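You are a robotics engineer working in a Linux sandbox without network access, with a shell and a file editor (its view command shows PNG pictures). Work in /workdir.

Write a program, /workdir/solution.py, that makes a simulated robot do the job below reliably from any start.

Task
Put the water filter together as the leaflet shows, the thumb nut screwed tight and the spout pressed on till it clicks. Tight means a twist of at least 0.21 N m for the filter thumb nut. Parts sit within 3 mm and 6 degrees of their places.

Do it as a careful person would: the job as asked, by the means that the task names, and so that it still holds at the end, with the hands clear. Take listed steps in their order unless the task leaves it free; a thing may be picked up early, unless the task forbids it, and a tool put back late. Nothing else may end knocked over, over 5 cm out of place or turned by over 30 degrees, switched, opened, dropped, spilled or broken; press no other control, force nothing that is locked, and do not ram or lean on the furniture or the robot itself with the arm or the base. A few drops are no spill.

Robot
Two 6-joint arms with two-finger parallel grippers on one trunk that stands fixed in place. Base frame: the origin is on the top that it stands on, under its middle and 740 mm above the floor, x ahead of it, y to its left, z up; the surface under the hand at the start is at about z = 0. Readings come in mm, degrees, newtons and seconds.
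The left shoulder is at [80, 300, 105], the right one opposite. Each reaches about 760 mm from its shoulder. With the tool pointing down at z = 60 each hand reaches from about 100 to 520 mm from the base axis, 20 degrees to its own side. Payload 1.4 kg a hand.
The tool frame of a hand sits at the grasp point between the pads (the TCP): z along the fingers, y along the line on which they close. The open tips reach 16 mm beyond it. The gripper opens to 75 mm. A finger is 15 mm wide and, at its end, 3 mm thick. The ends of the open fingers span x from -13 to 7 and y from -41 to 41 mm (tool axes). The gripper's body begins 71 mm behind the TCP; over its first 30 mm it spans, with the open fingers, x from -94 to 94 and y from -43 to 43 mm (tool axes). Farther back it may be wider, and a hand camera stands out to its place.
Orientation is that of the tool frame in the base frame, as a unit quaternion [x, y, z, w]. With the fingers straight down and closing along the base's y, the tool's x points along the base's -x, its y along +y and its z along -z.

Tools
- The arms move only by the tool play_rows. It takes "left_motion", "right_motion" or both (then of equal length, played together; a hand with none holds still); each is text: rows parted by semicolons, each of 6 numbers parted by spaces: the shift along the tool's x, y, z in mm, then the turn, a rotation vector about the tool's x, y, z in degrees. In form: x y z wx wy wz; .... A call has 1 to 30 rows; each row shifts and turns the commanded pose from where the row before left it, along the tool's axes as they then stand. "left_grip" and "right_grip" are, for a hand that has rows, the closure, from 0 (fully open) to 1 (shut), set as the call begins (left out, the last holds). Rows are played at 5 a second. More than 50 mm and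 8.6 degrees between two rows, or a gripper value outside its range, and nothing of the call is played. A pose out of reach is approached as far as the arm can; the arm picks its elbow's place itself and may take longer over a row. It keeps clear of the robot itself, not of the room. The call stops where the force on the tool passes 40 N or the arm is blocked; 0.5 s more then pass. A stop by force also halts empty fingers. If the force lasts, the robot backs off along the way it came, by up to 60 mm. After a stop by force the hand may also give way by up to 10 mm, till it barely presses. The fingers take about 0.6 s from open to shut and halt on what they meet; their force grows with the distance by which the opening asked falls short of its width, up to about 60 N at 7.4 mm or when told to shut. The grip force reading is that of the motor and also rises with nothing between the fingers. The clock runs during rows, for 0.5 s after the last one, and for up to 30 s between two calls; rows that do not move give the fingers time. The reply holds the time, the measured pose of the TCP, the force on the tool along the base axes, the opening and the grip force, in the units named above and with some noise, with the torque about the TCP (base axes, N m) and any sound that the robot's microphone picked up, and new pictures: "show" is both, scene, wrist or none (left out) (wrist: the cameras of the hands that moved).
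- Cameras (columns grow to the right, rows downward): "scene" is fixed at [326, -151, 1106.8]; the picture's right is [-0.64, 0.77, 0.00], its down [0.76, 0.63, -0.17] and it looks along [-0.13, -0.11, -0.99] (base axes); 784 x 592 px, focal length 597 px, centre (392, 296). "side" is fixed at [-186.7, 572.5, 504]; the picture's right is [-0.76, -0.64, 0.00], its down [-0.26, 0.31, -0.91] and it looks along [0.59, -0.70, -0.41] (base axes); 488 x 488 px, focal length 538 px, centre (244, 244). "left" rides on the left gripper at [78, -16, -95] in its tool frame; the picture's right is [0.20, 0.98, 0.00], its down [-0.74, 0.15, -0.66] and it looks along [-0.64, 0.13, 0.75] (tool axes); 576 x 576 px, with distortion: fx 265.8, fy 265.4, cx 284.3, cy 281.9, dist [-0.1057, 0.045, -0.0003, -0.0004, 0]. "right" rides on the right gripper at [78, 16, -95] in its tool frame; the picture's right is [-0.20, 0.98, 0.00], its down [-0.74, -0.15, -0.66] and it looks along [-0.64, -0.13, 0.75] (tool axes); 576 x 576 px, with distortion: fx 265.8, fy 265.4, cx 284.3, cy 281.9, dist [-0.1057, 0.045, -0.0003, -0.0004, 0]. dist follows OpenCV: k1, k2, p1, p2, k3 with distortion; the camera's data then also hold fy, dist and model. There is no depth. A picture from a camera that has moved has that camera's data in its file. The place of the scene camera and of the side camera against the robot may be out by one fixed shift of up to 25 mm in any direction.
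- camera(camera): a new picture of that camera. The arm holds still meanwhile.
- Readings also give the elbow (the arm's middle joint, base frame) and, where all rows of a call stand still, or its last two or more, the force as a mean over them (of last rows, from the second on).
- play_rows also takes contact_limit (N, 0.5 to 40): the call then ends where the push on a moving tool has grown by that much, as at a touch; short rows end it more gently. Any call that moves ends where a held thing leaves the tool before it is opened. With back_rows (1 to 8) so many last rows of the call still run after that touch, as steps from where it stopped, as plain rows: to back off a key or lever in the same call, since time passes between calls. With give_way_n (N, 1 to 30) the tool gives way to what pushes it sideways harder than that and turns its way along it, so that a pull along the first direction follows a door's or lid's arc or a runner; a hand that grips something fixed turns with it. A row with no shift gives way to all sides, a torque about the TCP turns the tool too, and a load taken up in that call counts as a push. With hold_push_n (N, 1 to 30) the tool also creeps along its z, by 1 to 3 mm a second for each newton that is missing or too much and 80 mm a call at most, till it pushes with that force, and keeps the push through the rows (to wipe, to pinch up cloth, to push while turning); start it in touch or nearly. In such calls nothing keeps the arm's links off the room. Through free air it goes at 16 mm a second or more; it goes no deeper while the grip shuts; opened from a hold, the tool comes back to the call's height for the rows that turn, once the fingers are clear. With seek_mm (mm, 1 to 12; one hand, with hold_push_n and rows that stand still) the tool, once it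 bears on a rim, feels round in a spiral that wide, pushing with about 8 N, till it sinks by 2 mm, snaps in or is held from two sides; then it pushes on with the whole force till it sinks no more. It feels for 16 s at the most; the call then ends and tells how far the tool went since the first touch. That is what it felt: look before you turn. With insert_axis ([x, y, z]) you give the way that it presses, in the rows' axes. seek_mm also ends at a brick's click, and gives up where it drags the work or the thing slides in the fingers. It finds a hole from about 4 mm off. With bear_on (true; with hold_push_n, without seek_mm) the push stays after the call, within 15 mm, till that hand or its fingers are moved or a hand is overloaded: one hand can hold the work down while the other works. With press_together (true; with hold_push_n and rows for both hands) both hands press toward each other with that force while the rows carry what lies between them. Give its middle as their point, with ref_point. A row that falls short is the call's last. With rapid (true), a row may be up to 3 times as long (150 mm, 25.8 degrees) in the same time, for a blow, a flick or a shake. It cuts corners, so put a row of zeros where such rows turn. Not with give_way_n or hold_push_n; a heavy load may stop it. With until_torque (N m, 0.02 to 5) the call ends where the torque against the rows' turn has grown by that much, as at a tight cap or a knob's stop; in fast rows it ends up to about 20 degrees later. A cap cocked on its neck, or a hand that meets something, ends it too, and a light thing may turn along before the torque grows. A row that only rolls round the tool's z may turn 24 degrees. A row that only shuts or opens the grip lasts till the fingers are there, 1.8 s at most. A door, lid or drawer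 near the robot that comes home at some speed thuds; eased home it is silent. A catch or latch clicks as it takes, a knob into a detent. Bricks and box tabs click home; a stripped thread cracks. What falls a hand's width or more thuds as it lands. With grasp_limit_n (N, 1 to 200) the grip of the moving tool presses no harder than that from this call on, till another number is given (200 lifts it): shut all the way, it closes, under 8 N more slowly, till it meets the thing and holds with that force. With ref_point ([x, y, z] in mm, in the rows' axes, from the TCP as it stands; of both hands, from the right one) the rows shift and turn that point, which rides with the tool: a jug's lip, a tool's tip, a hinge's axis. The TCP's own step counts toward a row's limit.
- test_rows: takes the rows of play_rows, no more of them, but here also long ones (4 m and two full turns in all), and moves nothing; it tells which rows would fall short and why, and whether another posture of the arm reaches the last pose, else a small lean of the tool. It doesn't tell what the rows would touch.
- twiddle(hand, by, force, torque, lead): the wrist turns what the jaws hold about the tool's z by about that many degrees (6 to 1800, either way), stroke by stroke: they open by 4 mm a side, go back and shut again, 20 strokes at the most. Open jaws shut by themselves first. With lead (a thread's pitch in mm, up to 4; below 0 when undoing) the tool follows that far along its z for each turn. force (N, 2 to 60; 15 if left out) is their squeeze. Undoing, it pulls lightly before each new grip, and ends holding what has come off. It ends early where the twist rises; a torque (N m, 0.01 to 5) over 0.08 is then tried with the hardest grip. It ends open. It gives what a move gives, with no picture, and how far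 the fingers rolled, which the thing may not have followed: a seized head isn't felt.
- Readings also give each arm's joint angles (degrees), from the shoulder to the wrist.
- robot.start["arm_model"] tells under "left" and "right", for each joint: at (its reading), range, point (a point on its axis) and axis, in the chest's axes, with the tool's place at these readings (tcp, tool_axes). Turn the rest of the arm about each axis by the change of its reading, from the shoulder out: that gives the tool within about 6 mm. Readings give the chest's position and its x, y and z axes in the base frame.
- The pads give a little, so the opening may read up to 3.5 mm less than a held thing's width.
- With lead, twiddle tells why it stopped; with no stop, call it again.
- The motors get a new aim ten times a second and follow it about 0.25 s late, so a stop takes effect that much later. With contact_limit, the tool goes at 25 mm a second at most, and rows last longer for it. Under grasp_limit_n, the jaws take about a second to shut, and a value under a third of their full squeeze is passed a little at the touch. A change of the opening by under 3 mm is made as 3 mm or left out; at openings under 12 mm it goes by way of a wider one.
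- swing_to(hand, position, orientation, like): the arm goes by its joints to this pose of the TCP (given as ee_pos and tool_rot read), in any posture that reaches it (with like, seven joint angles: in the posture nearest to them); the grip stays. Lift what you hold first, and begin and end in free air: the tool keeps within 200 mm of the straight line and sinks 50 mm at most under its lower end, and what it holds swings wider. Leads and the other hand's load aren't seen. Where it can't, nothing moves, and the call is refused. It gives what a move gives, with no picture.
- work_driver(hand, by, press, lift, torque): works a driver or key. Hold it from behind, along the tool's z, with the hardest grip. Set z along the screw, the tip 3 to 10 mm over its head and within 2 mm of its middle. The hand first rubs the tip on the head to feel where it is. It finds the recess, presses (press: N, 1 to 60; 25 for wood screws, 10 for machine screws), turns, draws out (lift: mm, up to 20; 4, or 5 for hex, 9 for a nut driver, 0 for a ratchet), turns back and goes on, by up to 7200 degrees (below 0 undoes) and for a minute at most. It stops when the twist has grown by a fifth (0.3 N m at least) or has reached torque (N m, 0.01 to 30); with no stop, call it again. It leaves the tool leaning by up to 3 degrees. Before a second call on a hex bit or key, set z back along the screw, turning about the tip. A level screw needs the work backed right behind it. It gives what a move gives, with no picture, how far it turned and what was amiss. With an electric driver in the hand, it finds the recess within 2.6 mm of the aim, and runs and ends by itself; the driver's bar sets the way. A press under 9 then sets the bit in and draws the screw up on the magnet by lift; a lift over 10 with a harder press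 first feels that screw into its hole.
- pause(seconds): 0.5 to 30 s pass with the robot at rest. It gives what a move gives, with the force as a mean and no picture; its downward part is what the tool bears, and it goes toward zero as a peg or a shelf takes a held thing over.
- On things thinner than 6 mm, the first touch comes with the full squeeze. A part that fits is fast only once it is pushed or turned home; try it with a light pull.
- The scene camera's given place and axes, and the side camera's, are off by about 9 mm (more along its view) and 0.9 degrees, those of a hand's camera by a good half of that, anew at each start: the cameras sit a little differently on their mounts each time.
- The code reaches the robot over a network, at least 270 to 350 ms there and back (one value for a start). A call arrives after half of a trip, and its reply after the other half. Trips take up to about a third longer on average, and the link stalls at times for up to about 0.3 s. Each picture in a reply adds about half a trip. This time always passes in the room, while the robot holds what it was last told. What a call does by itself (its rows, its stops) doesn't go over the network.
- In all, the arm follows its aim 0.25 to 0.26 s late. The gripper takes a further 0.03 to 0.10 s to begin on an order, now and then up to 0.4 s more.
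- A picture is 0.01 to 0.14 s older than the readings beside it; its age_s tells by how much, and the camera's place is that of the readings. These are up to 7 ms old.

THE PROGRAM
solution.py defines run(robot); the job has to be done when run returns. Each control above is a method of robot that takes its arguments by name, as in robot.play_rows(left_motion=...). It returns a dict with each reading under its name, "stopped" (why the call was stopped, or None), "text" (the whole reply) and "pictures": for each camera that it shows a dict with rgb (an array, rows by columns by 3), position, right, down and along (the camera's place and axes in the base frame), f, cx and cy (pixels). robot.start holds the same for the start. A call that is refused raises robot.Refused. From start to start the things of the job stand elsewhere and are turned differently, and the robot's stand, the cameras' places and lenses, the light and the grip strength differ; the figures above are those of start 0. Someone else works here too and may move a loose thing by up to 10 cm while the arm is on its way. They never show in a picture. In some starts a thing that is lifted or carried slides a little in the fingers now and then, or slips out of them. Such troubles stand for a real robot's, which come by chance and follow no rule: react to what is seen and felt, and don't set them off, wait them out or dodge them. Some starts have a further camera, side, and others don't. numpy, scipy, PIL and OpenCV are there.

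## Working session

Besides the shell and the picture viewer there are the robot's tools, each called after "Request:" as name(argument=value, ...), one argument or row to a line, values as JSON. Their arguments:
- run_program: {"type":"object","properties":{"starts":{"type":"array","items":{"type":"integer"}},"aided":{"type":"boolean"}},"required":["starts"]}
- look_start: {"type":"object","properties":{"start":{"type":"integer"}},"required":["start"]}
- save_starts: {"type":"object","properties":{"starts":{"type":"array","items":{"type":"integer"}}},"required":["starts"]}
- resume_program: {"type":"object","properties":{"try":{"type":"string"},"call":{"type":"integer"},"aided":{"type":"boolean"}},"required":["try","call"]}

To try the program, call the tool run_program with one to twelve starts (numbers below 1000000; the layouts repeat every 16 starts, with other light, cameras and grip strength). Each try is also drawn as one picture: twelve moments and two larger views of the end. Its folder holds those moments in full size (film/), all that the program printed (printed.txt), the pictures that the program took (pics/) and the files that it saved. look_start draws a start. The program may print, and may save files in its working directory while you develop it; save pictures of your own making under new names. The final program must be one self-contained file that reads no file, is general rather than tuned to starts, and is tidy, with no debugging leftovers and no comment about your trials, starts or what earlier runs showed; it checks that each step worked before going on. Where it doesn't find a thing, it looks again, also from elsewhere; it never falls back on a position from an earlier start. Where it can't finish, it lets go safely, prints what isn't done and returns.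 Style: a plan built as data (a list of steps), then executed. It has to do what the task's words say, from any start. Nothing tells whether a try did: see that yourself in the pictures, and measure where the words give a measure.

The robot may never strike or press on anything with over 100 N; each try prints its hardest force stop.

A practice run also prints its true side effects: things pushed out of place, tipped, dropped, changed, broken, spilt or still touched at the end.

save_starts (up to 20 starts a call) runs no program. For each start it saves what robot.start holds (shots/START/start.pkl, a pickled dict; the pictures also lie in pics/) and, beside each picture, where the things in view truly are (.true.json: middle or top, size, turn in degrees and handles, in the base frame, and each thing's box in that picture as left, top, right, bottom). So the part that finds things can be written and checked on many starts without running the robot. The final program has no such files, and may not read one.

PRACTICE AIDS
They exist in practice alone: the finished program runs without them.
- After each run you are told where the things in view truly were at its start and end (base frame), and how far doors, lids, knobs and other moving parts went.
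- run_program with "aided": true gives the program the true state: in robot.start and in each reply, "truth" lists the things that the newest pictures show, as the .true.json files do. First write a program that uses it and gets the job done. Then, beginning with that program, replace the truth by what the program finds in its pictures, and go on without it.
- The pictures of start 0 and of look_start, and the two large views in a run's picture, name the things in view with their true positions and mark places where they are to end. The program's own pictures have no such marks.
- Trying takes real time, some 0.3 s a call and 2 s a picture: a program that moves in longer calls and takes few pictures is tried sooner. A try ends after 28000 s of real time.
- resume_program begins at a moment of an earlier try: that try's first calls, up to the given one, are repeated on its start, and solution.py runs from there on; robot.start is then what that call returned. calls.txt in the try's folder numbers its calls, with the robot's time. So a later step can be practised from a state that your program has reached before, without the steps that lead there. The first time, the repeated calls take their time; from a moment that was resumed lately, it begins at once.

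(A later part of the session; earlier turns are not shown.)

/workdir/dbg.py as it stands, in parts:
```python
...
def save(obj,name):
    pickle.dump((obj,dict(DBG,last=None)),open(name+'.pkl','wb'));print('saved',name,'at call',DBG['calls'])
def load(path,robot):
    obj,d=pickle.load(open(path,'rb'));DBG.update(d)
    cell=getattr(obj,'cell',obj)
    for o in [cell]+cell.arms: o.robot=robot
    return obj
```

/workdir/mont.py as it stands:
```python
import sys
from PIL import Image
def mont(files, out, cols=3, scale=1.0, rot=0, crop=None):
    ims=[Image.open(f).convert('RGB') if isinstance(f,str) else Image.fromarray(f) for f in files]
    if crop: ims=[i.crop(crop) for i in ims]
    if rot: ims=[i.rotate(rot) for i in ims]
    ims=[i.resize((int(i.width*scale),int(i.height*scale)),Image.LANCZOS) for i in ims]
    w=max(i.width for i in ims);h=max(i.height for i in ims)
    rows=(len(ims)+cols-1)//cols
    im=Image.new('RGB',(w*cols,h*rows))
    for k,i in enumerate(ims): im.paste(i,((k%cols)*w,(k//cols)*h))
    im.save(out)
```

```bash
cd /workdir && cat src/f_arm.py src/g_cell.py
```

```text
# ---------------------------------------------------------------- arms

class Arm:
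    """One arm: where its hand truly is, and how to lead its joints through their friction."""

    BAND = np.array([0.55, 1.3, 1.1, 1.6, 1.35, 1.0])
    SAG = np.array([0.0, 0.07, 0.22, 0.28, 0.48, 0.0])
    LASH = np.array([0.18, 0.05, 0.03, 0.06, 0.2, 0.05])
    SLACK = np.array([0.07, 0.04, 0.04, 0.08, 0.1, 0.1])

    def __init__(self, robot, belief, name):
        self.robot, self.belief, self.name = robot, belief, name
        self.side = 1 if name == "left" else -1
        self.stand = np.round(robot.start["chest position"]) + [60.0, 300.0 * self.side, 0.0]
        self.foot = Frame(belief, Pose(turn(EY, -0.6), self.stand), [8.0, 4.0, 2.0, 0.35, 0.7, 0.05])
        self.errors = np.array([np.zeros(6), self.SAG, self.LASH, np.zeros(6)])
        belief.join(self, np.r_[0.6, 0.8, 1.2, 2.0, 1.8, 2.8, 0.4 * self.SAG, 0.5 * self.LASH, self.SLACK])
        self.play = np.stack([np.zeros(6), self.BAND], 1)
        self.doubt = np.array([np.diag([0.5, 0.15 * band]) ** 2 for band in self.BAND])
        self.lean = np.zeros(6)
        self.read(robot.start)
        self.command = self.q.copy()
        mount = self.read_pose.inverse() * told_pose(robot.start["pictures"][name])
        self.camera = Frame(belief, mount, [4.5, 3.5, 5.0, 0.35, 0.35, 0.35], self)
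        self.fingers = Thing(belief, "fingers", Pose(), np.zeros(6), self, finger_shape(OPEN, self.side))
        self.held, self.finger_looks = None, 0

    # -- the true pose

    def shift(self, step):
        self.errors += step.reshape(4, 6)
        self.links = None

    def terms(self, q, lean):
        """What each row of `errors` is multiplied by: offset, sag, backlash and slack."""
        return np.array([np.ones(6), Kinematics.loads(q), -lean, np.ones(6)])

    def linkage(self):
        if self.links is None:
            self.links = Kinematics.linkage(self.q + np.sum(self.errors * self.terms(self.q, self.lean), 0))
        return self.links

    @property
    def pose(self):
        return self.foot.pose * self.linkage()[2]

    def jacobian(self):
        points, axes, tool = self.linkage()
        turned = self.foot.pose.axes
        joints = np.vstack([turned @ np.radians(np.cross(axes, tool.origin - points)).T, turned @ axes.T])
        result = levered(self.foot.jacobian(), turned @ tool.origin)
        result[:, self.slots] = np.hstack([joints * term for term in self.terms(self.q, self.lean)])
        return result

    def aim(self, pose):
        """The motor angles at which the tool truly has this pose."""
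        links = Kinematics.inverse(self.foot.pose.inverse() * pose)
        return links - np.sum(self.errors * self.terms(links, np.zeros(6)), 0)

    def reached(self, q):
        """The true pose of the tool at these motor angles."""
        return self.foot.pose * Kinematics.forward(q + np.sum(self.errors * self.terms(q, np.zeros(6)), 0))

    # -- driving

    def read(self, reply):
        self.reply = dict(reply, pictures=dict(reply.get("pictures") or {}))
        self.read_pose = Pose(Rotation.from_quat(reply[self.name + "_tool_rot"]).as_matrix(), reply[self.name + "_ee_pos"])
        self.gap = reply[self.name + "_finger_gap"]
        self.force = np.array(reply[self.name + "_ft_force"], float)
        self.torque = np.array(reply[self.name + "_torque"], float)
        self.q = Kinematics.inverse(Pose(self.read_pose.axes, self.read_pose.origin - self.stand))
        self.links = None

    def moved(self, reply):
        """Take in the reply to a call that may have moved the arm."""
        before = self.q
        self.read(reply)
        travel = self.q - before
        self.lean = np.clip(self.lean + travel / 0.25, -1.0, 1.0)
        keep = np.exp(-np.abs(travel) / 6.0 - 0.03)
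        self.errors[3] *= keep
        self.belief.loosen(self.slots[18:], self.SLACK * np.sqrt(1 - keep ** 2), keep)

    def send(self, commands, grip=None, **options):
        """Play a list of commanded joint angles as rows; tell whether all were played."""
        poses = [Kinematics.forward(q) for q in [self.command] + list(commands)]
        steps = [a.inverse() * b for a, b in zip(poses, poses[1:])]
        options[self.name + "_motion"] = "; ".join(
            " ".join("%.3f" % v for v in np.r_[step.origin, rotvec(step.axes)]) for step in steps)
        if grip is not None:
            options[self.name + "_grip"] = float(np.clip(1.0 - grip / OPEN, 0.0, 1.0))
        self.moved(self.robot.play_rows(**options))
        self.command = np.array(commands[-1])
        whole = not self.reply["stopped"] and not any("out of reach" in key for key in self.reply)
        if not whole:
            self.lose_command()
        return whole

    def lose_command(self):
        self.command = self.q.copy()
        self.play[:, 0] = 0.0
        self.doubt[:, 0, :] = self.doubt[:, :, 0] = 0.0
        self.doubt[:, 0, 0] = 1.0

    def learn(self, sense, travel):
        """Update offset and band width of the joints that ended a move sliding in `sense`."""
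        for j in range(6):
            self.doubt[j] += np.diag([0.002, 0.001]) * min(travel, 25.0)
            if sense[j]:
                row = np.array([1.0, sense[j]])
                gain = self.doubt[j] @ row / (row @ self.doubt[j] @ row + 0.15 ** 2)
                self.play[j] += gain * (self.command[j] - self.q[j] - row @ self.play[j])
                self.doubt[j] -= np.outer(gain, row @ self.doubt[j])
        self.play[:, 1] = np.clip(self.play[:, 1], 0.4 * self.BAND, 2.5 * self.BAND)

    def follow(self, path, rest=3, free=True, **options):
        """Take the joints through a list of angles, leading each by its dead band."""
        start = self.q.copy()
        commands, sense, run = [], np.zeros(6), np.zeros(6)
        last = start - self.errors[2] * self.lean
        for q in path:
            moving = np.abs(q - last) > 0.08
            now = np.where(moving, np.sign(q - last), sense)
            run = np.where(now == sense, run, 0.0) + np.abs(q - last) * moving
            sense, last = now, np.where(moving, q, last)
            lead = np.where(sense, q + sense * (self.play[:, 1] + self.errors[2]), start)
            commands.append(np.clip(lead + self.play[:, 0], Kinematics.LOW + 0.3, Kinematics.HIGH - 0.3))
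        commands = self.spaced(commands) + [commands[-1]] * rest
        whole = True
        while whole and commands:
            count = len(commands) if len(commands) <= 30 else 26
            whole = self.send(commands[:count], **{key: value for key, value in options.items()
                                                   if key != "show" or count == len(commands)})
            commands = commands[count:]
        if whole and free:
            self.learn(sense * ((run > 0.3) & (np.abs(self.q - start) > 0.2)), np.abs(self.q - start).max())
        return whole

    def spaced(self, commands):
        """The same commands with further ones between them, so that no row is too long."""
        result, last = [], self.command
        for q in commands:
            step = Kinematics.forward(q).minus(Kinematics.forward(last))
            count = int(max(np.linalg.norm(step[:3]) / 42.0, np.linalg.norm(step[3:]) / 7.5, np.abs(q - last).max() / 9.0)) + 1
            result += [last + (q - last) * (k + 1) / count for k in range(count)]
            last = q
        return result

    def line(self, start, end, speed):
        """Joint angles along a straight line, a set for each row, slowing down toward the end."""
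        step = end.minus(start)
        count = int(max(np.linalg.norm(step[:3]) / speed, np.linalg.norm(step[3:]) / 6.0)) + 1
        shares = [(k + 1) / count for k in range(count - 1)] + [1 - 0.35 / count, 1 - 0.1 / count, 1.0]
        return [self.aim(start.nudged(step * share)) for share in shares]

    def glide(self, pose, speed=20.0, **options):
        return self.follow(self.line(self.pose, pose, speed), **options)

    def grip(self, width, rows=5, **options):
        return self.send([self.command] * rows, grip=width, **options)


# ---------------------------------------------------------------- the work place

class Trouble(Exception):
    """A step could not be done."""


def hand_balls(gap, side):
    """The hand as balls (x, y, z, radius) in the tool's axes."""
    finger = np.array([[2, 1.5, 14, 2], [-3, 1.5, 14, 2], [2, 2.5, 5, 3], [-10, 2.5, 6, 3], [1, 3.5, -8, 4], [-21, 3.5, -8, 4],
                       [-1, 7, -24, 7], [-18, 7, -24, 7], [-33, 7, -24, 7], [-4, 11, -42, 10], [-26, 11, -42, 10],
                       [-48, 11, -42, 10], [-6, 14, -58, 12], [-34, 14, -58, 12], [-62, 14, -58, 12]], float)
    body = [[x, y, -83.0, 13.0] for x in np.linspace(-82, -6, 6) for y in np.linspace(-33, 33, 5)]
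    rest = [[-44, 0, -125, 45], [-44, 0, -170, 45], [25, 5 * -side, -125, 14], [55, 10 * -side, -115, 14], [84, 16 * -side, -103, 19]]
    return np.vstack([(finger + [0, gap / 2, 0, 0]) * [1, f, 1, 1] for f in (-1, 1)] + [body, rest])


def thing_balls(thing):
    """A held thing as small balls along its edges, in its holder's axes."""
    middles = thing.shape.pieces[::3, :3]
    return np.c_[thing.local(middles), np.abs(thing.shape.pieces[::3, 6])]


def room_to(thing, points):
    """How far each point is from a thing."""
    local = thing.pose.inverse()(points)
    if thing.kind == "tray":
        rim = np.abs(np.max(np.abs(local[:, :2]) - [111.0, 131.0], 1)) - 4.0
        return np.hypot(np.maximum(rim, 0.0), np.maximum(local[:, 2] - 19.0, 0.0))
    x, inner, outer, low, high = np.array(thing.shape.tubes + thing.shape.hull).T[:, :, None]
    out, up = np.hypot(local[:, 0] - x, local[:, 1]) - outer, np.maximum(local[:, 2] - high, low - local[:, 2])
    return np.min(np.hypot(np.maximum(out, 0.0), np.maximum(up, 0.0)) + np.minimum(np.maximum(out, up), 0.0), 0)


def self_room(q, balls):
    """How far the hand's balls are from the arm's own foot and upper arm."""
    elbow, _, tool = Kinematics.chain(q)
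    points, room = tool(balls[:, :3]), np.inf
    for start, end, radius in ((-105.0 * EZ, np.zeros(3), 50.0), (20.0 * heading(q[0]), elbow, 45.0)):
        share = np.clip((points - start) @ (end - start) / np.sum((end - start) ** 2), 0.0, 1.0)
        room = min(room, np.min(np.linalg.norm(points - start - np.outer(share, end - start), axis=1) - balls[:, 3]) - radius)
    return room


class Cell:
    """The robot and the things around it: looking, and getting about without touching."""

    ORDER = ["resin cartridge", "ring", "lid", "mineral cartridge", "base", "tray", "disc",
             "carbon cartridge", "nut", "spout", "sleeve"]

    def __init__(self, robot):
        self.robot, self.belief = robot, Belief()
        self.arms = [Arm(robot, self.belief, name) for name in ("left", "right")]
        self.scene = Frame(self.belief, told_pose(robot.start["pictures"]["scene"]), [16.0, 16.0, 20.0, 0.7, 0.7, 0.7])
        self.things = []

    def all(self, kind):
        return [thing for thing in self.things if thing.kind == kind]

    def other(self, arm):
        return self.arms[1 - self.arms.index(arm)]

    # -- looking

    def picture(self, arm):
        """A new view from a hand's camera, with the hand itself left out."""
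        if arm.name not in arm.reply["pictures"]:
            arm.send([arm.command], show="wrist")
        view = View(arm.reply["pictures"].pop(arm.name), arm.camera)
        if arm.gap > OPEN - 1.0 and arm.finger_looks < 4:
            absorb(self.belief, view, [arm.fingers], [])
            arm.finger_looks += arm.fingers.found
        for block in hand_blocks(arm.gap):
            view.block(arm.camera.local.inverse()(block))
        return view

    def look(self, arm):
        view = self.picture(arm)
        self.belief.loosen(arm.slots[:6], np.full(6, 0.02))
        for thing in self.things:
            if not thing.parent:
                thing.loosen(lying(0.15, 0.05 * thing.shape.turned))
        absorb(self.belief, view, sorted(self.things, key=lambda thing: self.ORDER.index(thing.kind)), self.things)
        return view

    def overview(self):
        """A new view from the scene camera, with the arms left out."""
        view = View(self.robot.camera(camera="scene")["pictures"]["scene"], self.scene)
        cube = np.mgrid[-1:2:2, -1:2:2, -1:2:2].reshape(3, -1).T
        for arm in self.arms:
            joints = arm.foot.pose(arm.linkage()[0][[0, 2, 3]])
            for a, b in zip(joints, [*joints[1:], arm.pose.origin]):
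                view.block(self.scene.pose.inverse()(np.vstack([a + 35.0 * cube, b + 35.0 * cube])))
        return view

    def adopt(self, view, thing, pose):
        """Take a thing to be where a search of this view has shown it."""
        thing.put(pose, lying(60.0, 20.0 * thing.shape.turned))
        self.belief.cover, _ = refine(self.belief, view, [thing], self.things, self.belief.cover,
                                      np.zeros(len(self.belief.cover)), (1.3, 1.0, 0.8))
        thing.loosen(lying(0.3, 0.3 * thing.shape.turned) * np.linalg.norm(view.camera.pose.origin - pose.origin) / view.focal[0])

    def add(self, view, kind, pose):
        self.things.append(Thing(self.belief, kind, pose, np.zeros(6)))
        self.adopt(view, self.things[-1], pose)
        return self.things[-1]

    def on_tray(self, points, margin=0.0):
        return np.any([np.all(np.abs(tray.pose.inverse()(points)[..., :2]) < np.array([108.0, 128.0]) - margin, -1)
                       for tray in self.all("tray")] or [np.zeros(points.shape[:-1], bool)], 0)

    def vacant(self, points, kind, but=None):
        """Which of these places no known thing takes up."""
        free = np.ones(len(points), bool)
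        for thing in self.things:
            if thing is not but and not thing.parent and (thing.kind == "tray") == (kind == "tray"):
                free &= np.linalg.norm((points - thing.pose.origin)[:, :2], axis=1) > 0.85 * (thing.shape.radius + SHAPES[kind].radius)
        return free

    def spot(self, view, kind, least):
        """Search a view for one more thing of a kind: tray and base on the table, the rest on the trays."""
        def allowed(points):
            return self.vacant(points, kind) & (self.on_tray(points, 8.0) == (kind not in ("tray", "base")))
        z = {"tray": 0.0, "base": 0.0, "ring": RIBS, "disc": RIBS}.get(kind, TRAY_FLOOR)
        found = sightings(view, kind, np.array([80.0, -800.0]), np.array([540.0, 750.0]), z, allowed)
        return self.add(view, kind, found[0][1]) if found and found[0][0] > least else None

    # -- getting about

    def clearance(self, arm, pose, gap=None, skip=(), floor=TRAY_FLOOR):
        """The least distance of the hand, and of what it holds, from the table and the things."""
        balls = hand_balls(arm.gap if gap is None else gap, arm.side)
        if arm.held:
            balls = np.vstack([balls, thing_balls(arm.held)])
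        points = pose(balls[:, :3])
        room = points[:, 2] - floor
        for thing in self.things:
            if thing is not arm.held and thing not in skip:
                room = np.minimum(room, room_to(thing, points))
        return np.min(room - balls[:, 3])

    def ease(self, arm, pose):
        """Degrees to the nearest joint stop at a pose, or less where the hand nears its own arm."""
        q = arm.aim(pose)
        return min(Kinematics.margin(q), self_room(q, hand_balls(OPEN, arm.side)[::2]) / 2.0)

    def raised(self, arm, pose, z):
        """The pose lifted to a height, leaning outward as far as the wrist needs there."""
        across = heading(bearing(pose.origin - arm.stand) - 90.0)
        poses = [Pose(turn(across, lean) @ pose.axes, at_height(pose.origin, max(z, pose.origin[2]))) for lean in range(0, 60, 3)]
        return next((p for p in poses if Kinematics.margin(arm.aim(p)) > 4.0), None)

    def travel(self, arm, goal, **options):
        """Take the hand to a pose in free air, no higher over the things than is needed."""
        start, routes = arm.pose, []
        for z in [0.0] + list(np.arange(max(min(start.origin[2], goal.origin[2]), 60.0) + 20.0, 330.0, 25.0)):
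            first, last = (self.raised(arm, pose, z) if z > pose.origin[2] else pose for pose in (start, goal))
            if first and last:
                a, b = arm.aim(first), arm.aim(last)
                count = int(max(np.abs(b - a).max() / 5.5, np.linalg.norm(last.origin - first.origin) / 32.0)) + 2
                middle = [a + (b - a) * share for share in np.sin(np.linspace(0, np.pi / 2, count + 3)[1:]) ** 2]
                path = ((arm.line(start, first, 25.0)[:-2] if first is not start else []) + middle
                        + (arm.line(last, goal, 25.0) if last is not goal else []))
                balls = hand_balls(OPEN, arm.side)[::2]
                room = min(min(self.clearance(arm, arm.reached(q)), self_room(q, balls) + 15.0) for q in path)
                routes.append((min(room, 22.0), -z, path))
                if room > min(22.0, self.clearance(arm, start) - 1.5, self.clearance(arm, goal) - 1.5):
                    break
        if not routes:
            raise Trouble("no way for the %s arm" % arm.name)
        return arm.follow(max(routes, key=lambda route: route[:2])[2], **options)

    def rise(self, arm):
        """Straight up out of whatever stands around the hand."""
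        start = arm.pose
        arm.follow([arm.aim(self.raised(arm, start, z)) for z in np.linspace(start.origin[2], 225.0, 9)[1:]])

    def park(self, arm):
        out = 92.0 * arm.side
        self.travel(arm, Pose(attitude(out, 24.0), at_height(arm.stand + 270.0 * heading(out), 225.0)))

    def vantage(self, arm, point, swing=0.0, height=205.0):
        """A pose from which the hand's camera looks down at a point."""
        choices = sorted(product((12.0, 18.0, 24.0, 32.0, 40.0, 48.0), (0.0, -20.0, 20.0, -40.0, 40.0, -65.0, 65.0), (24.0, 17.0, 10.0)),
                         key=lambda c: c[0] / 25.0 + abs(c[1]) / 20.0 - c[2] / 9.0)
        for pitch, aside, tilt in choices:
            yaw = bearing(point - arm.stand) + swing + aside
            ahead = (height + 55.0 - point[2]) * np.tan(np.radians(pitch + tilt)) - 110.0
            pose = Pose(attitude(yaw, pitch), at_height(point - ahead * heading(yaw), height))
            if self.ease(arm, pose) > 4.0 and self.clearance(arm, pose) > 15.0:
                return pose
        return None

    def inspect(self, arm, point, swing=0.0, height=205.0):
        pose = self.vantage(arm, point, swing, height)
        if pose:
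            self.travel(arm, pose)
            return self.look(arm)
        return None

    def nearest_arm(self, point):
        return min(self.arms, key=lambda arm: np.linalg.norm(point - arm.stand))
```

```bash
cd /workdir && cat dbg.py x1.py mk.sh dev.py
```

```text
# ---- development harness
import pickle, os, time
np.set_printoptions(suppress=True, linewidth=220, precision=1)
KIND={'filter base':'base','seal ring':'ring','strainer disc':'disc','filter sleeve':'sleeve','filter lid':'lid','filter thumb nut':'nut','filter spout':'spout','cartridge tray':'tray','housing tray':'tray'}
DBG=dict(n=0,truth=[],calls=0)
def truth_pose(t):
    R=turn(EZ,t['yaw']);o=at_height(t['centre'],t['foot_top_z'][0])
    if t['name']=='filter base': o=o-R@[19.8,0,0]
    if t['name']=='filter spout': o=o-R@[17.7,0,0]
    return Pose(R,o)
def truth_of(thing):
    c=[t for t in DBG['truth'] if KIND.get(t['name'],t['name'])==thing.kind and 'foot_top_z' in t]
    return min(c,key=lambda t:np.linalg.norm(truth_pose(t).origin-thing.pose.origin)) if c else None
class Spy:
    def __init__(self,robot): DBG['truth']=robot.start.get('truth') or []; self.r=robot; self.start=robot.start; self.Refused=robot.Refused
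    def __getattr__(self,k):
        if k.startswith('__') or k=='r': raise AttributeError(k)
        f=getattr(self.r,k)
        def g(**kw):
            rep=f(**kw);DBG['calls']+=1
            if rep.get('truth'):
                new=rep['truth'];names=[t['name'] for t in new]
                DBG['truth']=new+[t for t in DBG['truth'] if t['name'] not in names or ('disc' in t['name'] and names.count(t['name'])<3 and min(np.linalg.norm(np.subtract(t['centre'],u['centre'])) for u in new if 'disc' in u['name'])>3 )]
            odd=[str(v)[:150] for kk,v in rep.items() if k!='test_rows' and v and ('reach' in kk or 'sound' in kk or 'heard' in kk or kk=='stopped')]
            if odd: print('  !',DBG['calls'],k,odd)
            DBG['last']=rep
            return rep
        return g
    def __getstate__(self): return {}
def snap(cell,view,tag):
    im=(255*(view.rgb/255)**0.75).astype(np.uint8);im=cv2.resize(im,None,fx=2,fy=2,interpolation=cv2.INTER_CUBIC)
    for l in outlines(view,cell.things,cell.things):
        o,w=view.nearest_edges(l.pixels,l.along,l.normals,1)
        for p,g in zip(l.pixels,(w>.3)&(np.abs(o)<1)): cv2.circle(im,(int((p[0]+.25)*16),int((p[1]+.25)*16)),8,(0,255,0) if g else (255,0,255),-1,cv2.LINE_AA,3)
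    if view.camera is not cell.scene: im=im[::-1,::-1]
    cv2.imwrite('o%03d_%s.jpg'%(DBG['n'],tag),im[...,::-1],[1,88]);DBG['n']+=1
_look=Cell.look
def look(self,arm,*a,**k):
    b=arm.pose;v=_look(self,arm,*a,**k)
    print('   look',DBG['n'],'c%d'%DBG['calls'],arm.name[0],'jump',arm.pose.minus(b),' '.join('%s%.0f'%(t.kind[:2] if t.found else t.kind[:2].upper(),t.match*10) for t in self.things if t.shown>.25))
    snap(self,v,arm.name[0]);return v
Cell.look=look
def report(cell,rel=None):
    out=[]
    for t in cell.things:
        tt=truth_of(t)
        if tt: out.append('%s%s'%(t.kind[:3],t.pose.origin-truth_pose(tt).origin))
    print('   est-true',' '.join(out))
def save(obj,name):
    pickle.dump((obj,dict(DBG,last=None)),open(name+'.pkl','wb'));print('saved',name,'at call',DBG['calls'])
def load(path,robot):
    obj,d=pickle.load(open(path,'rb'));DBG.update(d)
    cell=getattr(obj,'cell',obj)
    for o in [cell]+cell.arms: o.robot=robot
    return obj
def run(robot):
    robot=Spy(robot);cell=Cell(robot)
    for arm in cell.arms:
        cell.rise(arm);cell.park(arm)
    view=cell.overview()
    for kind in ['tray','tray','base','ring','resin cartridge','lid','mineral cartridge','disc','disc','disc','carbon cartridge','nut']:
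        print(kind,cell.spot(view,kind,0.4) is not None,end='; ')
    print();snap(cell,view,'s');report(cell)
    for tray in cell.all('tray'):
        arm=cell.nearest_arm(tray.pose.origin)
        for k,(swing,h) in enumerate(((0,225),(35,205),(-35,205))):
            view=cell.inspect(arm,tray.pose.origin,swing,h)
            if view and k>=0 and any(cell.on_tray(np.array([t.pose.origin for t in cell.all('ring')]))&(np.linalg.norm(cell.all('ring')[0].pose.origin-tray.pose.origin)<150)):
                for kind in ('spout','sleeve'):
                    f=sightings(view,kind,tray.pose.origin[:2]-170,tray.pose.origin[:2]+170,6,lambda p:cell.vacant(p,kind)&cell.on_tray(p,8))
                    print(kind,[(round(s,2),p.origin[:2],round(bearing(p.axes[:,0]))) for s,p in f[:3]],[t['centre'] for t in DBG['truth'] if kind in t['name']])
        cell.inspect(arm,cell.all('base')[0].pose.origin+[0,0,40],0,215)
        cell.park(arm)
    cell.overview();report(cell)
    for a in cell.arms: print(a.errors[0],a.foot.local.origin,a.play.T)
    save(cell,'s1')
    rng=np.random.default_rng(int(robot.start['left_ee_pos'][2]*10));out=[]
    arm=cell.arms[0]
    while len(out)<100:
        r=rng.uniform(100,230);pose=Pose(attitude(60+rng.uniform(-100,100),rng.uniform(5,45)),r*heading(60)+[0,0,rng.choice([20,20,40,90,180])-105])
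        q=Kinematics.inverse(pose);room=self_room(q,hand_balls(OPEN,1))
        if Kinematics.margin(q)<2 or not -30<room<35: continue
        st=Kinematics.forward(arm.command).inverse()*pose
        rep=robot.test_rows(left_motion=' '.join('%.2f'%v for v in np.r_[st.origin,rotvec(st.axes)]))
        out.append((q,room,rep['text']))
    pickle.dump(out,open('self.pkl','wb'))
#!/bin/bash
cd /workdir && cat src/*.py dbg.py $1 > solution.py && python3 -c "import ast;ast.parse(open('solution.py').read())"
import glob,pickle,json,sys,os
exec(''.join(open(f).read() for f in sorted(glob.glob('/workdir/src/*.py'))))
from mont import mont
from PIL import Image
np.set_printoptions(suppress=True,linewidth=200,precision=2)
def overlay(view,pixels,crop=None,scale=3,w=None,gamma=0.7,size=None,rot=False):
    if crop is None:
        c=(pixels.min(0)+pixels.max(0))/2; h=np.ptp(pixels,axis=0).max()/2+15
        crop=np.r_[c-h,c+h]
    x0,y0,x1,y1=crop
    if size: scale=size/(x1-x0)
    M=np.array([[scale,0,-x0*scale],[0,scale,-y0*scale]],float)
    im=cv2.warpAffine(view.rgb,M,(int(round((x1-x0)*scale)),int(round((y1-y0)*scale))),flags=cv2.INTER_CUBIC)
    im=(255*(im/255)**gamma).astype(np.uint8)
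    for i,p in enumerate(pixels):
        q=(p-[x0,y0])*scale
        col=(0,255,0) if w is None or w[i]>0.4 else (255,0,255)
        cv2.circle(im,(int(q[0]*8),int(q[1]*8)),8,col,-1,cv2.LINE_AA,3)
    return im[::-1,::-1].copy() if rot else im
```

```bash
cd /workdir && ls runs runs/009_start1 runs/009_start1/film; head -c 2500 runs/009_start1/calls.txt
```

```text
runs:
002_start1
003_start3
004_start0
005_start15
007_start0
007_start7
007_start9
008_start1
008_start3
009_start1
009_start3

runs/009_start1:
calls.txt
film
film.png
o000_s.jpg
o001_l.jpg
o002_l.jpg
o003_l.jpg
o004_l.jpg
o005_r.jpg
o006_r.jpg
o007_r.jpg
o008_r.jpg
pics
printed.txt
s1.pkl
solution.py

runs/009_start1/film:
00_0s.png
01_8s.png
02_17s.png
03_28s.png
04_34s.png
05_39s.png
06_51s.png
07_59s.png
08_64s.png
09_74s.png
10_82s.png
11_82s.png
1 2.9 s play_rows
2 8.3 s play_rows
3 11.5 s play_rows
4 16.9 s play_rows
5 17.2 s camera
6 28.4 s play_rows
7 29.4 s play_rows
8 33.2 s play_rows
9 34.2 s play_rows
10 38.4 s play_rows
11 39.4 s play_rows
12 43.7 s play_rows
13 44.7 s play_rows
14 51.2 s play_rows
15 54.8 s play_rows
16 59.0 s play_rows
17 60.0 s play_rows
18 63.4 s play_rows
19 64.3 s play_rows
20 68.2 s play_rows
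21 69.2 s play_rows
22 74.2 s play_rows
23 75.2 s play_rows
24 81.8 s play_rows
25 82.0 s camera
```

View /workdir/start0/pics/000_side.png

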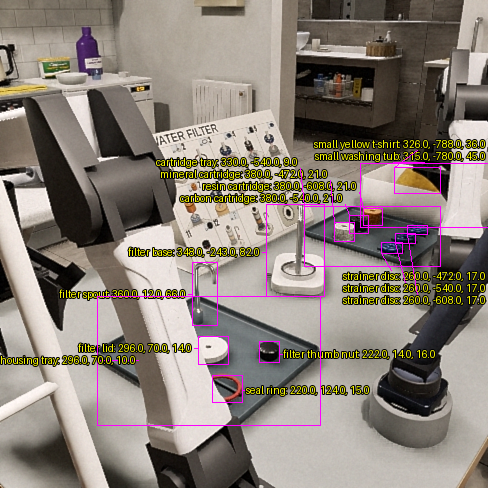

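View /workdir/start0/pics/000_scene.png

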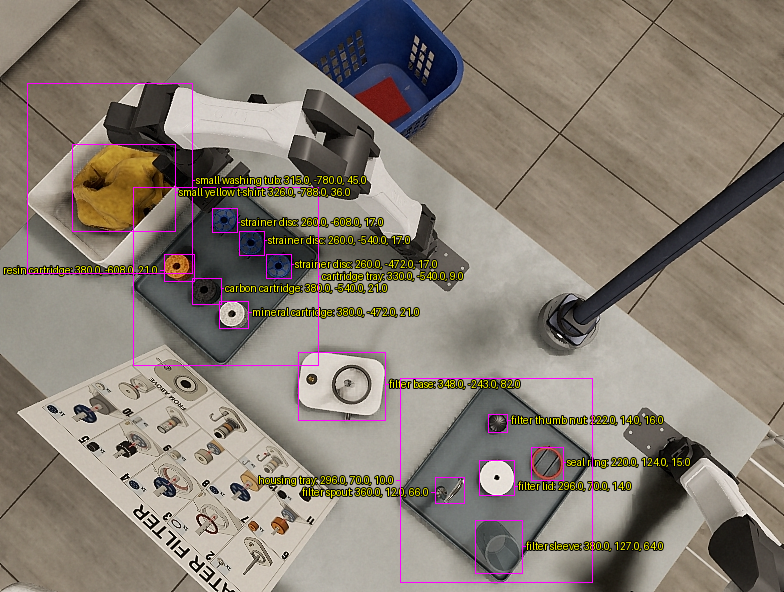

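View /workdir/runs/009_start1/film.png

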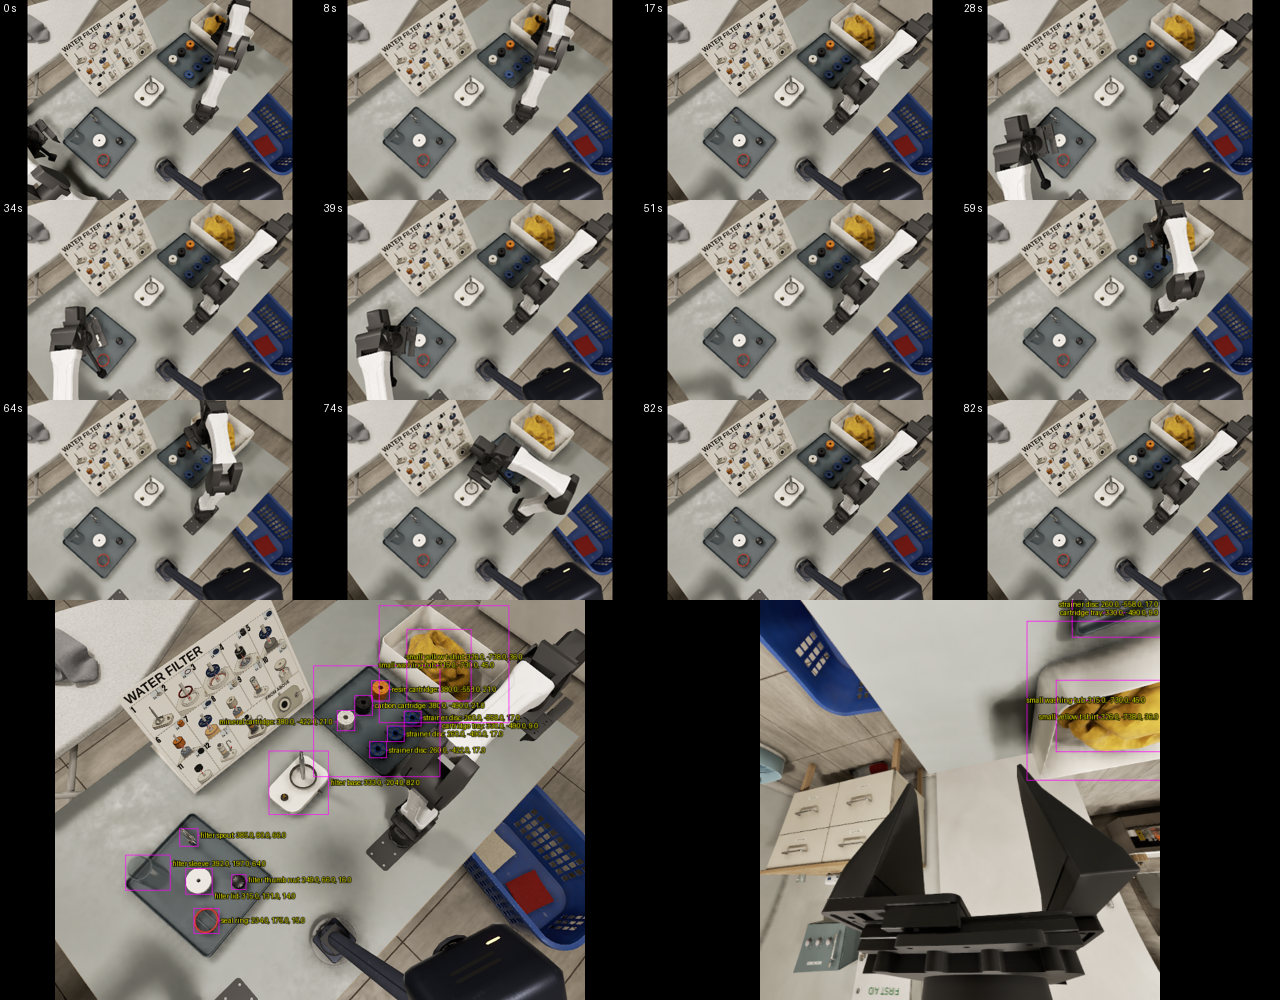

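```bash
cd /workdir && python3 - <<'E'
import json,glob,pickle
import numpy as np
for s in range(16):
    names={}
    for f in glob.glob(f'shots/{s}/pics/*.true.json')+glob.glob(f'shots/{s}/*.true.json'):
        d=json.load(open(f))
        d=d if isinstance(d,list) else d.get('things',d)
        for t in d: names[t['name']]=t
    st=pickle.load(open(f'shots/{s}/start.pkl','rb'))
    print(s,'L',np.round(st['left_ee_pos']),'R',np.round(st['right_ee_pos']))
    for n,t in names.items():
        if not any(k in n for k in('filter','cartridge','disc','ring','housing')): print('    ',n,t.get('centre'),t.get('size'),t.get('yaw'))
E
```

```text
0 L [399. 292. 113.] R [ 188. -628.  114.]
     small washing tub [315.0, -780.0, 45.0] [190.0, 300.0, 90.0] -90.0
     small yellow t-shirt [326.0, -788.0, 36.0] None None
1 L [399. 293. 115.] R [ 188. -629.  116.]
     small washing tub [315.0, -730.0, 45.0] [190.0, 300.0, 90.0] -90.0
     small yellow t-shirt [326.0, -738.0, 36.0] None None
2 L [399. 293. 114.] R [ 188. -629.  116.]
     small washing tub [305.0, -745.0, 45.0] [190.0, 300.0, 90.0] -84.0
     small yellow t-shirt [318.0, -749.0, 35.0] None None
3 L [398. 292. 115.] R [ 400. -293.  122.]
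     small yellow t-shirt [326.0, -488.0, 36.0] None None
4 L [399. 293. 114.] R [ 399. -293.  122.]
5 L [400. 292. 115.] R [ 187. -628.  116.]
     small washing tub [265.0, -730.0, 45.0] [190.0, 300.0, 90.0] -90.0
     small yellow t-shirt [276.0, -738.0, 36.0] None None
6 L [399. 293. 117.] R [ 157. -537.  123.]
     small washing tub [315.0, -780.0, 45.0] [190.0, 300.0, 90.0] -90.0
     small yellow t-shirt [326.0, -788.0, 36.0] None None
7 L [400. 291. 116.] R [ 400. -293.  122.]
     small yellow t-shirt [326.0, -488.0, 36.0] None None
     small washing tub [315.0, -480.0, 45.0] [190.0, 300.0, 90.0] -90.0
8 L [398. 293. 116.] R [ 188. -628.  116.]
     small washing tub [315.0, -780.0, 45.0] [190.0, 300.0, 90.0] -90.0
     small yellow t-shirt [326.0, -788.0, 36.0] None None
9 L [397. 292. 116.] R [ 157. -537.  123.]
     small washing tub [265.0, -730.0, 45.0] [190.0, 300.0, 90.0] -90.0
     small yellow t-shirt [276.0, -738.0, 36.0] None None
10 L [397. 292. 109.] R [ 157. -536.  128.]
     small washing tub [265.0, -730.0, 45.0] [190.0, 300.0, 90.0] -90.0
     small yellow t-shirt [276.0, -738.0, 36.0] None None
11 L [400. 292. 118.] R [ 400. -292.  124.]
     small washing tub [315.0, -680.0, 45.0] [190.0, 300.0, 90.0] -90.0
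12 L [399. 293. 115.] R [ 187. -628.  118.]
     small washing tub [257.0, -736.0, 45.0] [190.0, 300.0, 90.0] -89.0
     small yellow t-shirt [269.0, -742.0, 35.0] None None
13 L [399. 293. 116.] R [ 400. -293.  122.]
     small washing tub [315.0, -680.0, 45.0] [190.0, 300.0, 90.0] -90.0
14 L [398. 293. 117.] R [ 159. -537.  123.]
     small washing tub [265.0, -730.0, 45.0] [190.0, 300.0, 90.0] -90.0
     small yellow t-shirt [276.0, -738.0, 36.0] None None
15 L [398. 292. 128.] R [ 400. -292.  125.]
     small yellow t-shirt [326.0, -488.0, 36.0] None None
     small washing tub [315.0, -480.0, 45.0] [190.0, 300.0, 90.0] -90.0
```

```bash
cd /workdir && cat mont.py; ls shots/1 shots/1/pics; python3 - <<'E'
from dev import *
ims=[]
for s in range(16):
    f=glob.glob(f'shots/{s}/pics/*left.png')[0]
    im=np.array(Image.open(f).convert('RGB'))[::-1,::-1]
    ims.append(cv2.resize(im,(384,384),interpolation=cv2.INTER_AREA))
Image.fromarray(np.vstack([np.hstack(ims[i*4:i*4+4]) for i in range(4)])).save('v/a.png')
E
```

```text
import sys
from PIL import Image
def mont(files, out, cols=3, scale=1.0, rot=0, crop=None):
    ims=[Image.open(f).convert('RGB') if isinstance(f,str) else Image.fromarray(f) for f in files]
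    if crop: ims=[i.crop(crop) for i in ims]
    if rot: ims=[i.rotate(rot) for i in ims]
    ims=[i.resize((int(i.width*scale),int(i.height*scale)),Image.LANCZOS) for i in ims]
    w=max(i.width for i in ims);h=max(i.height for i in ims)
    rows=(len(ims)+cols-1)//cols
    im=Image.new('RGB',(w*cols,h*rows))
    for k,i in enumerate(ims): im.paste(i,((k%cols)*w,(k//cols)*h))
    im.save(out)
shots/1:
pics
start.pkl

shots/1/pics:
000_left.json
000_left.png
000_left.true.json
000_right.json
000_right.png
000_right.true.json
000_scene.json
000_scene.png
000_scene.true.json
000_side.json
000_side.png
000_side.true.json
```

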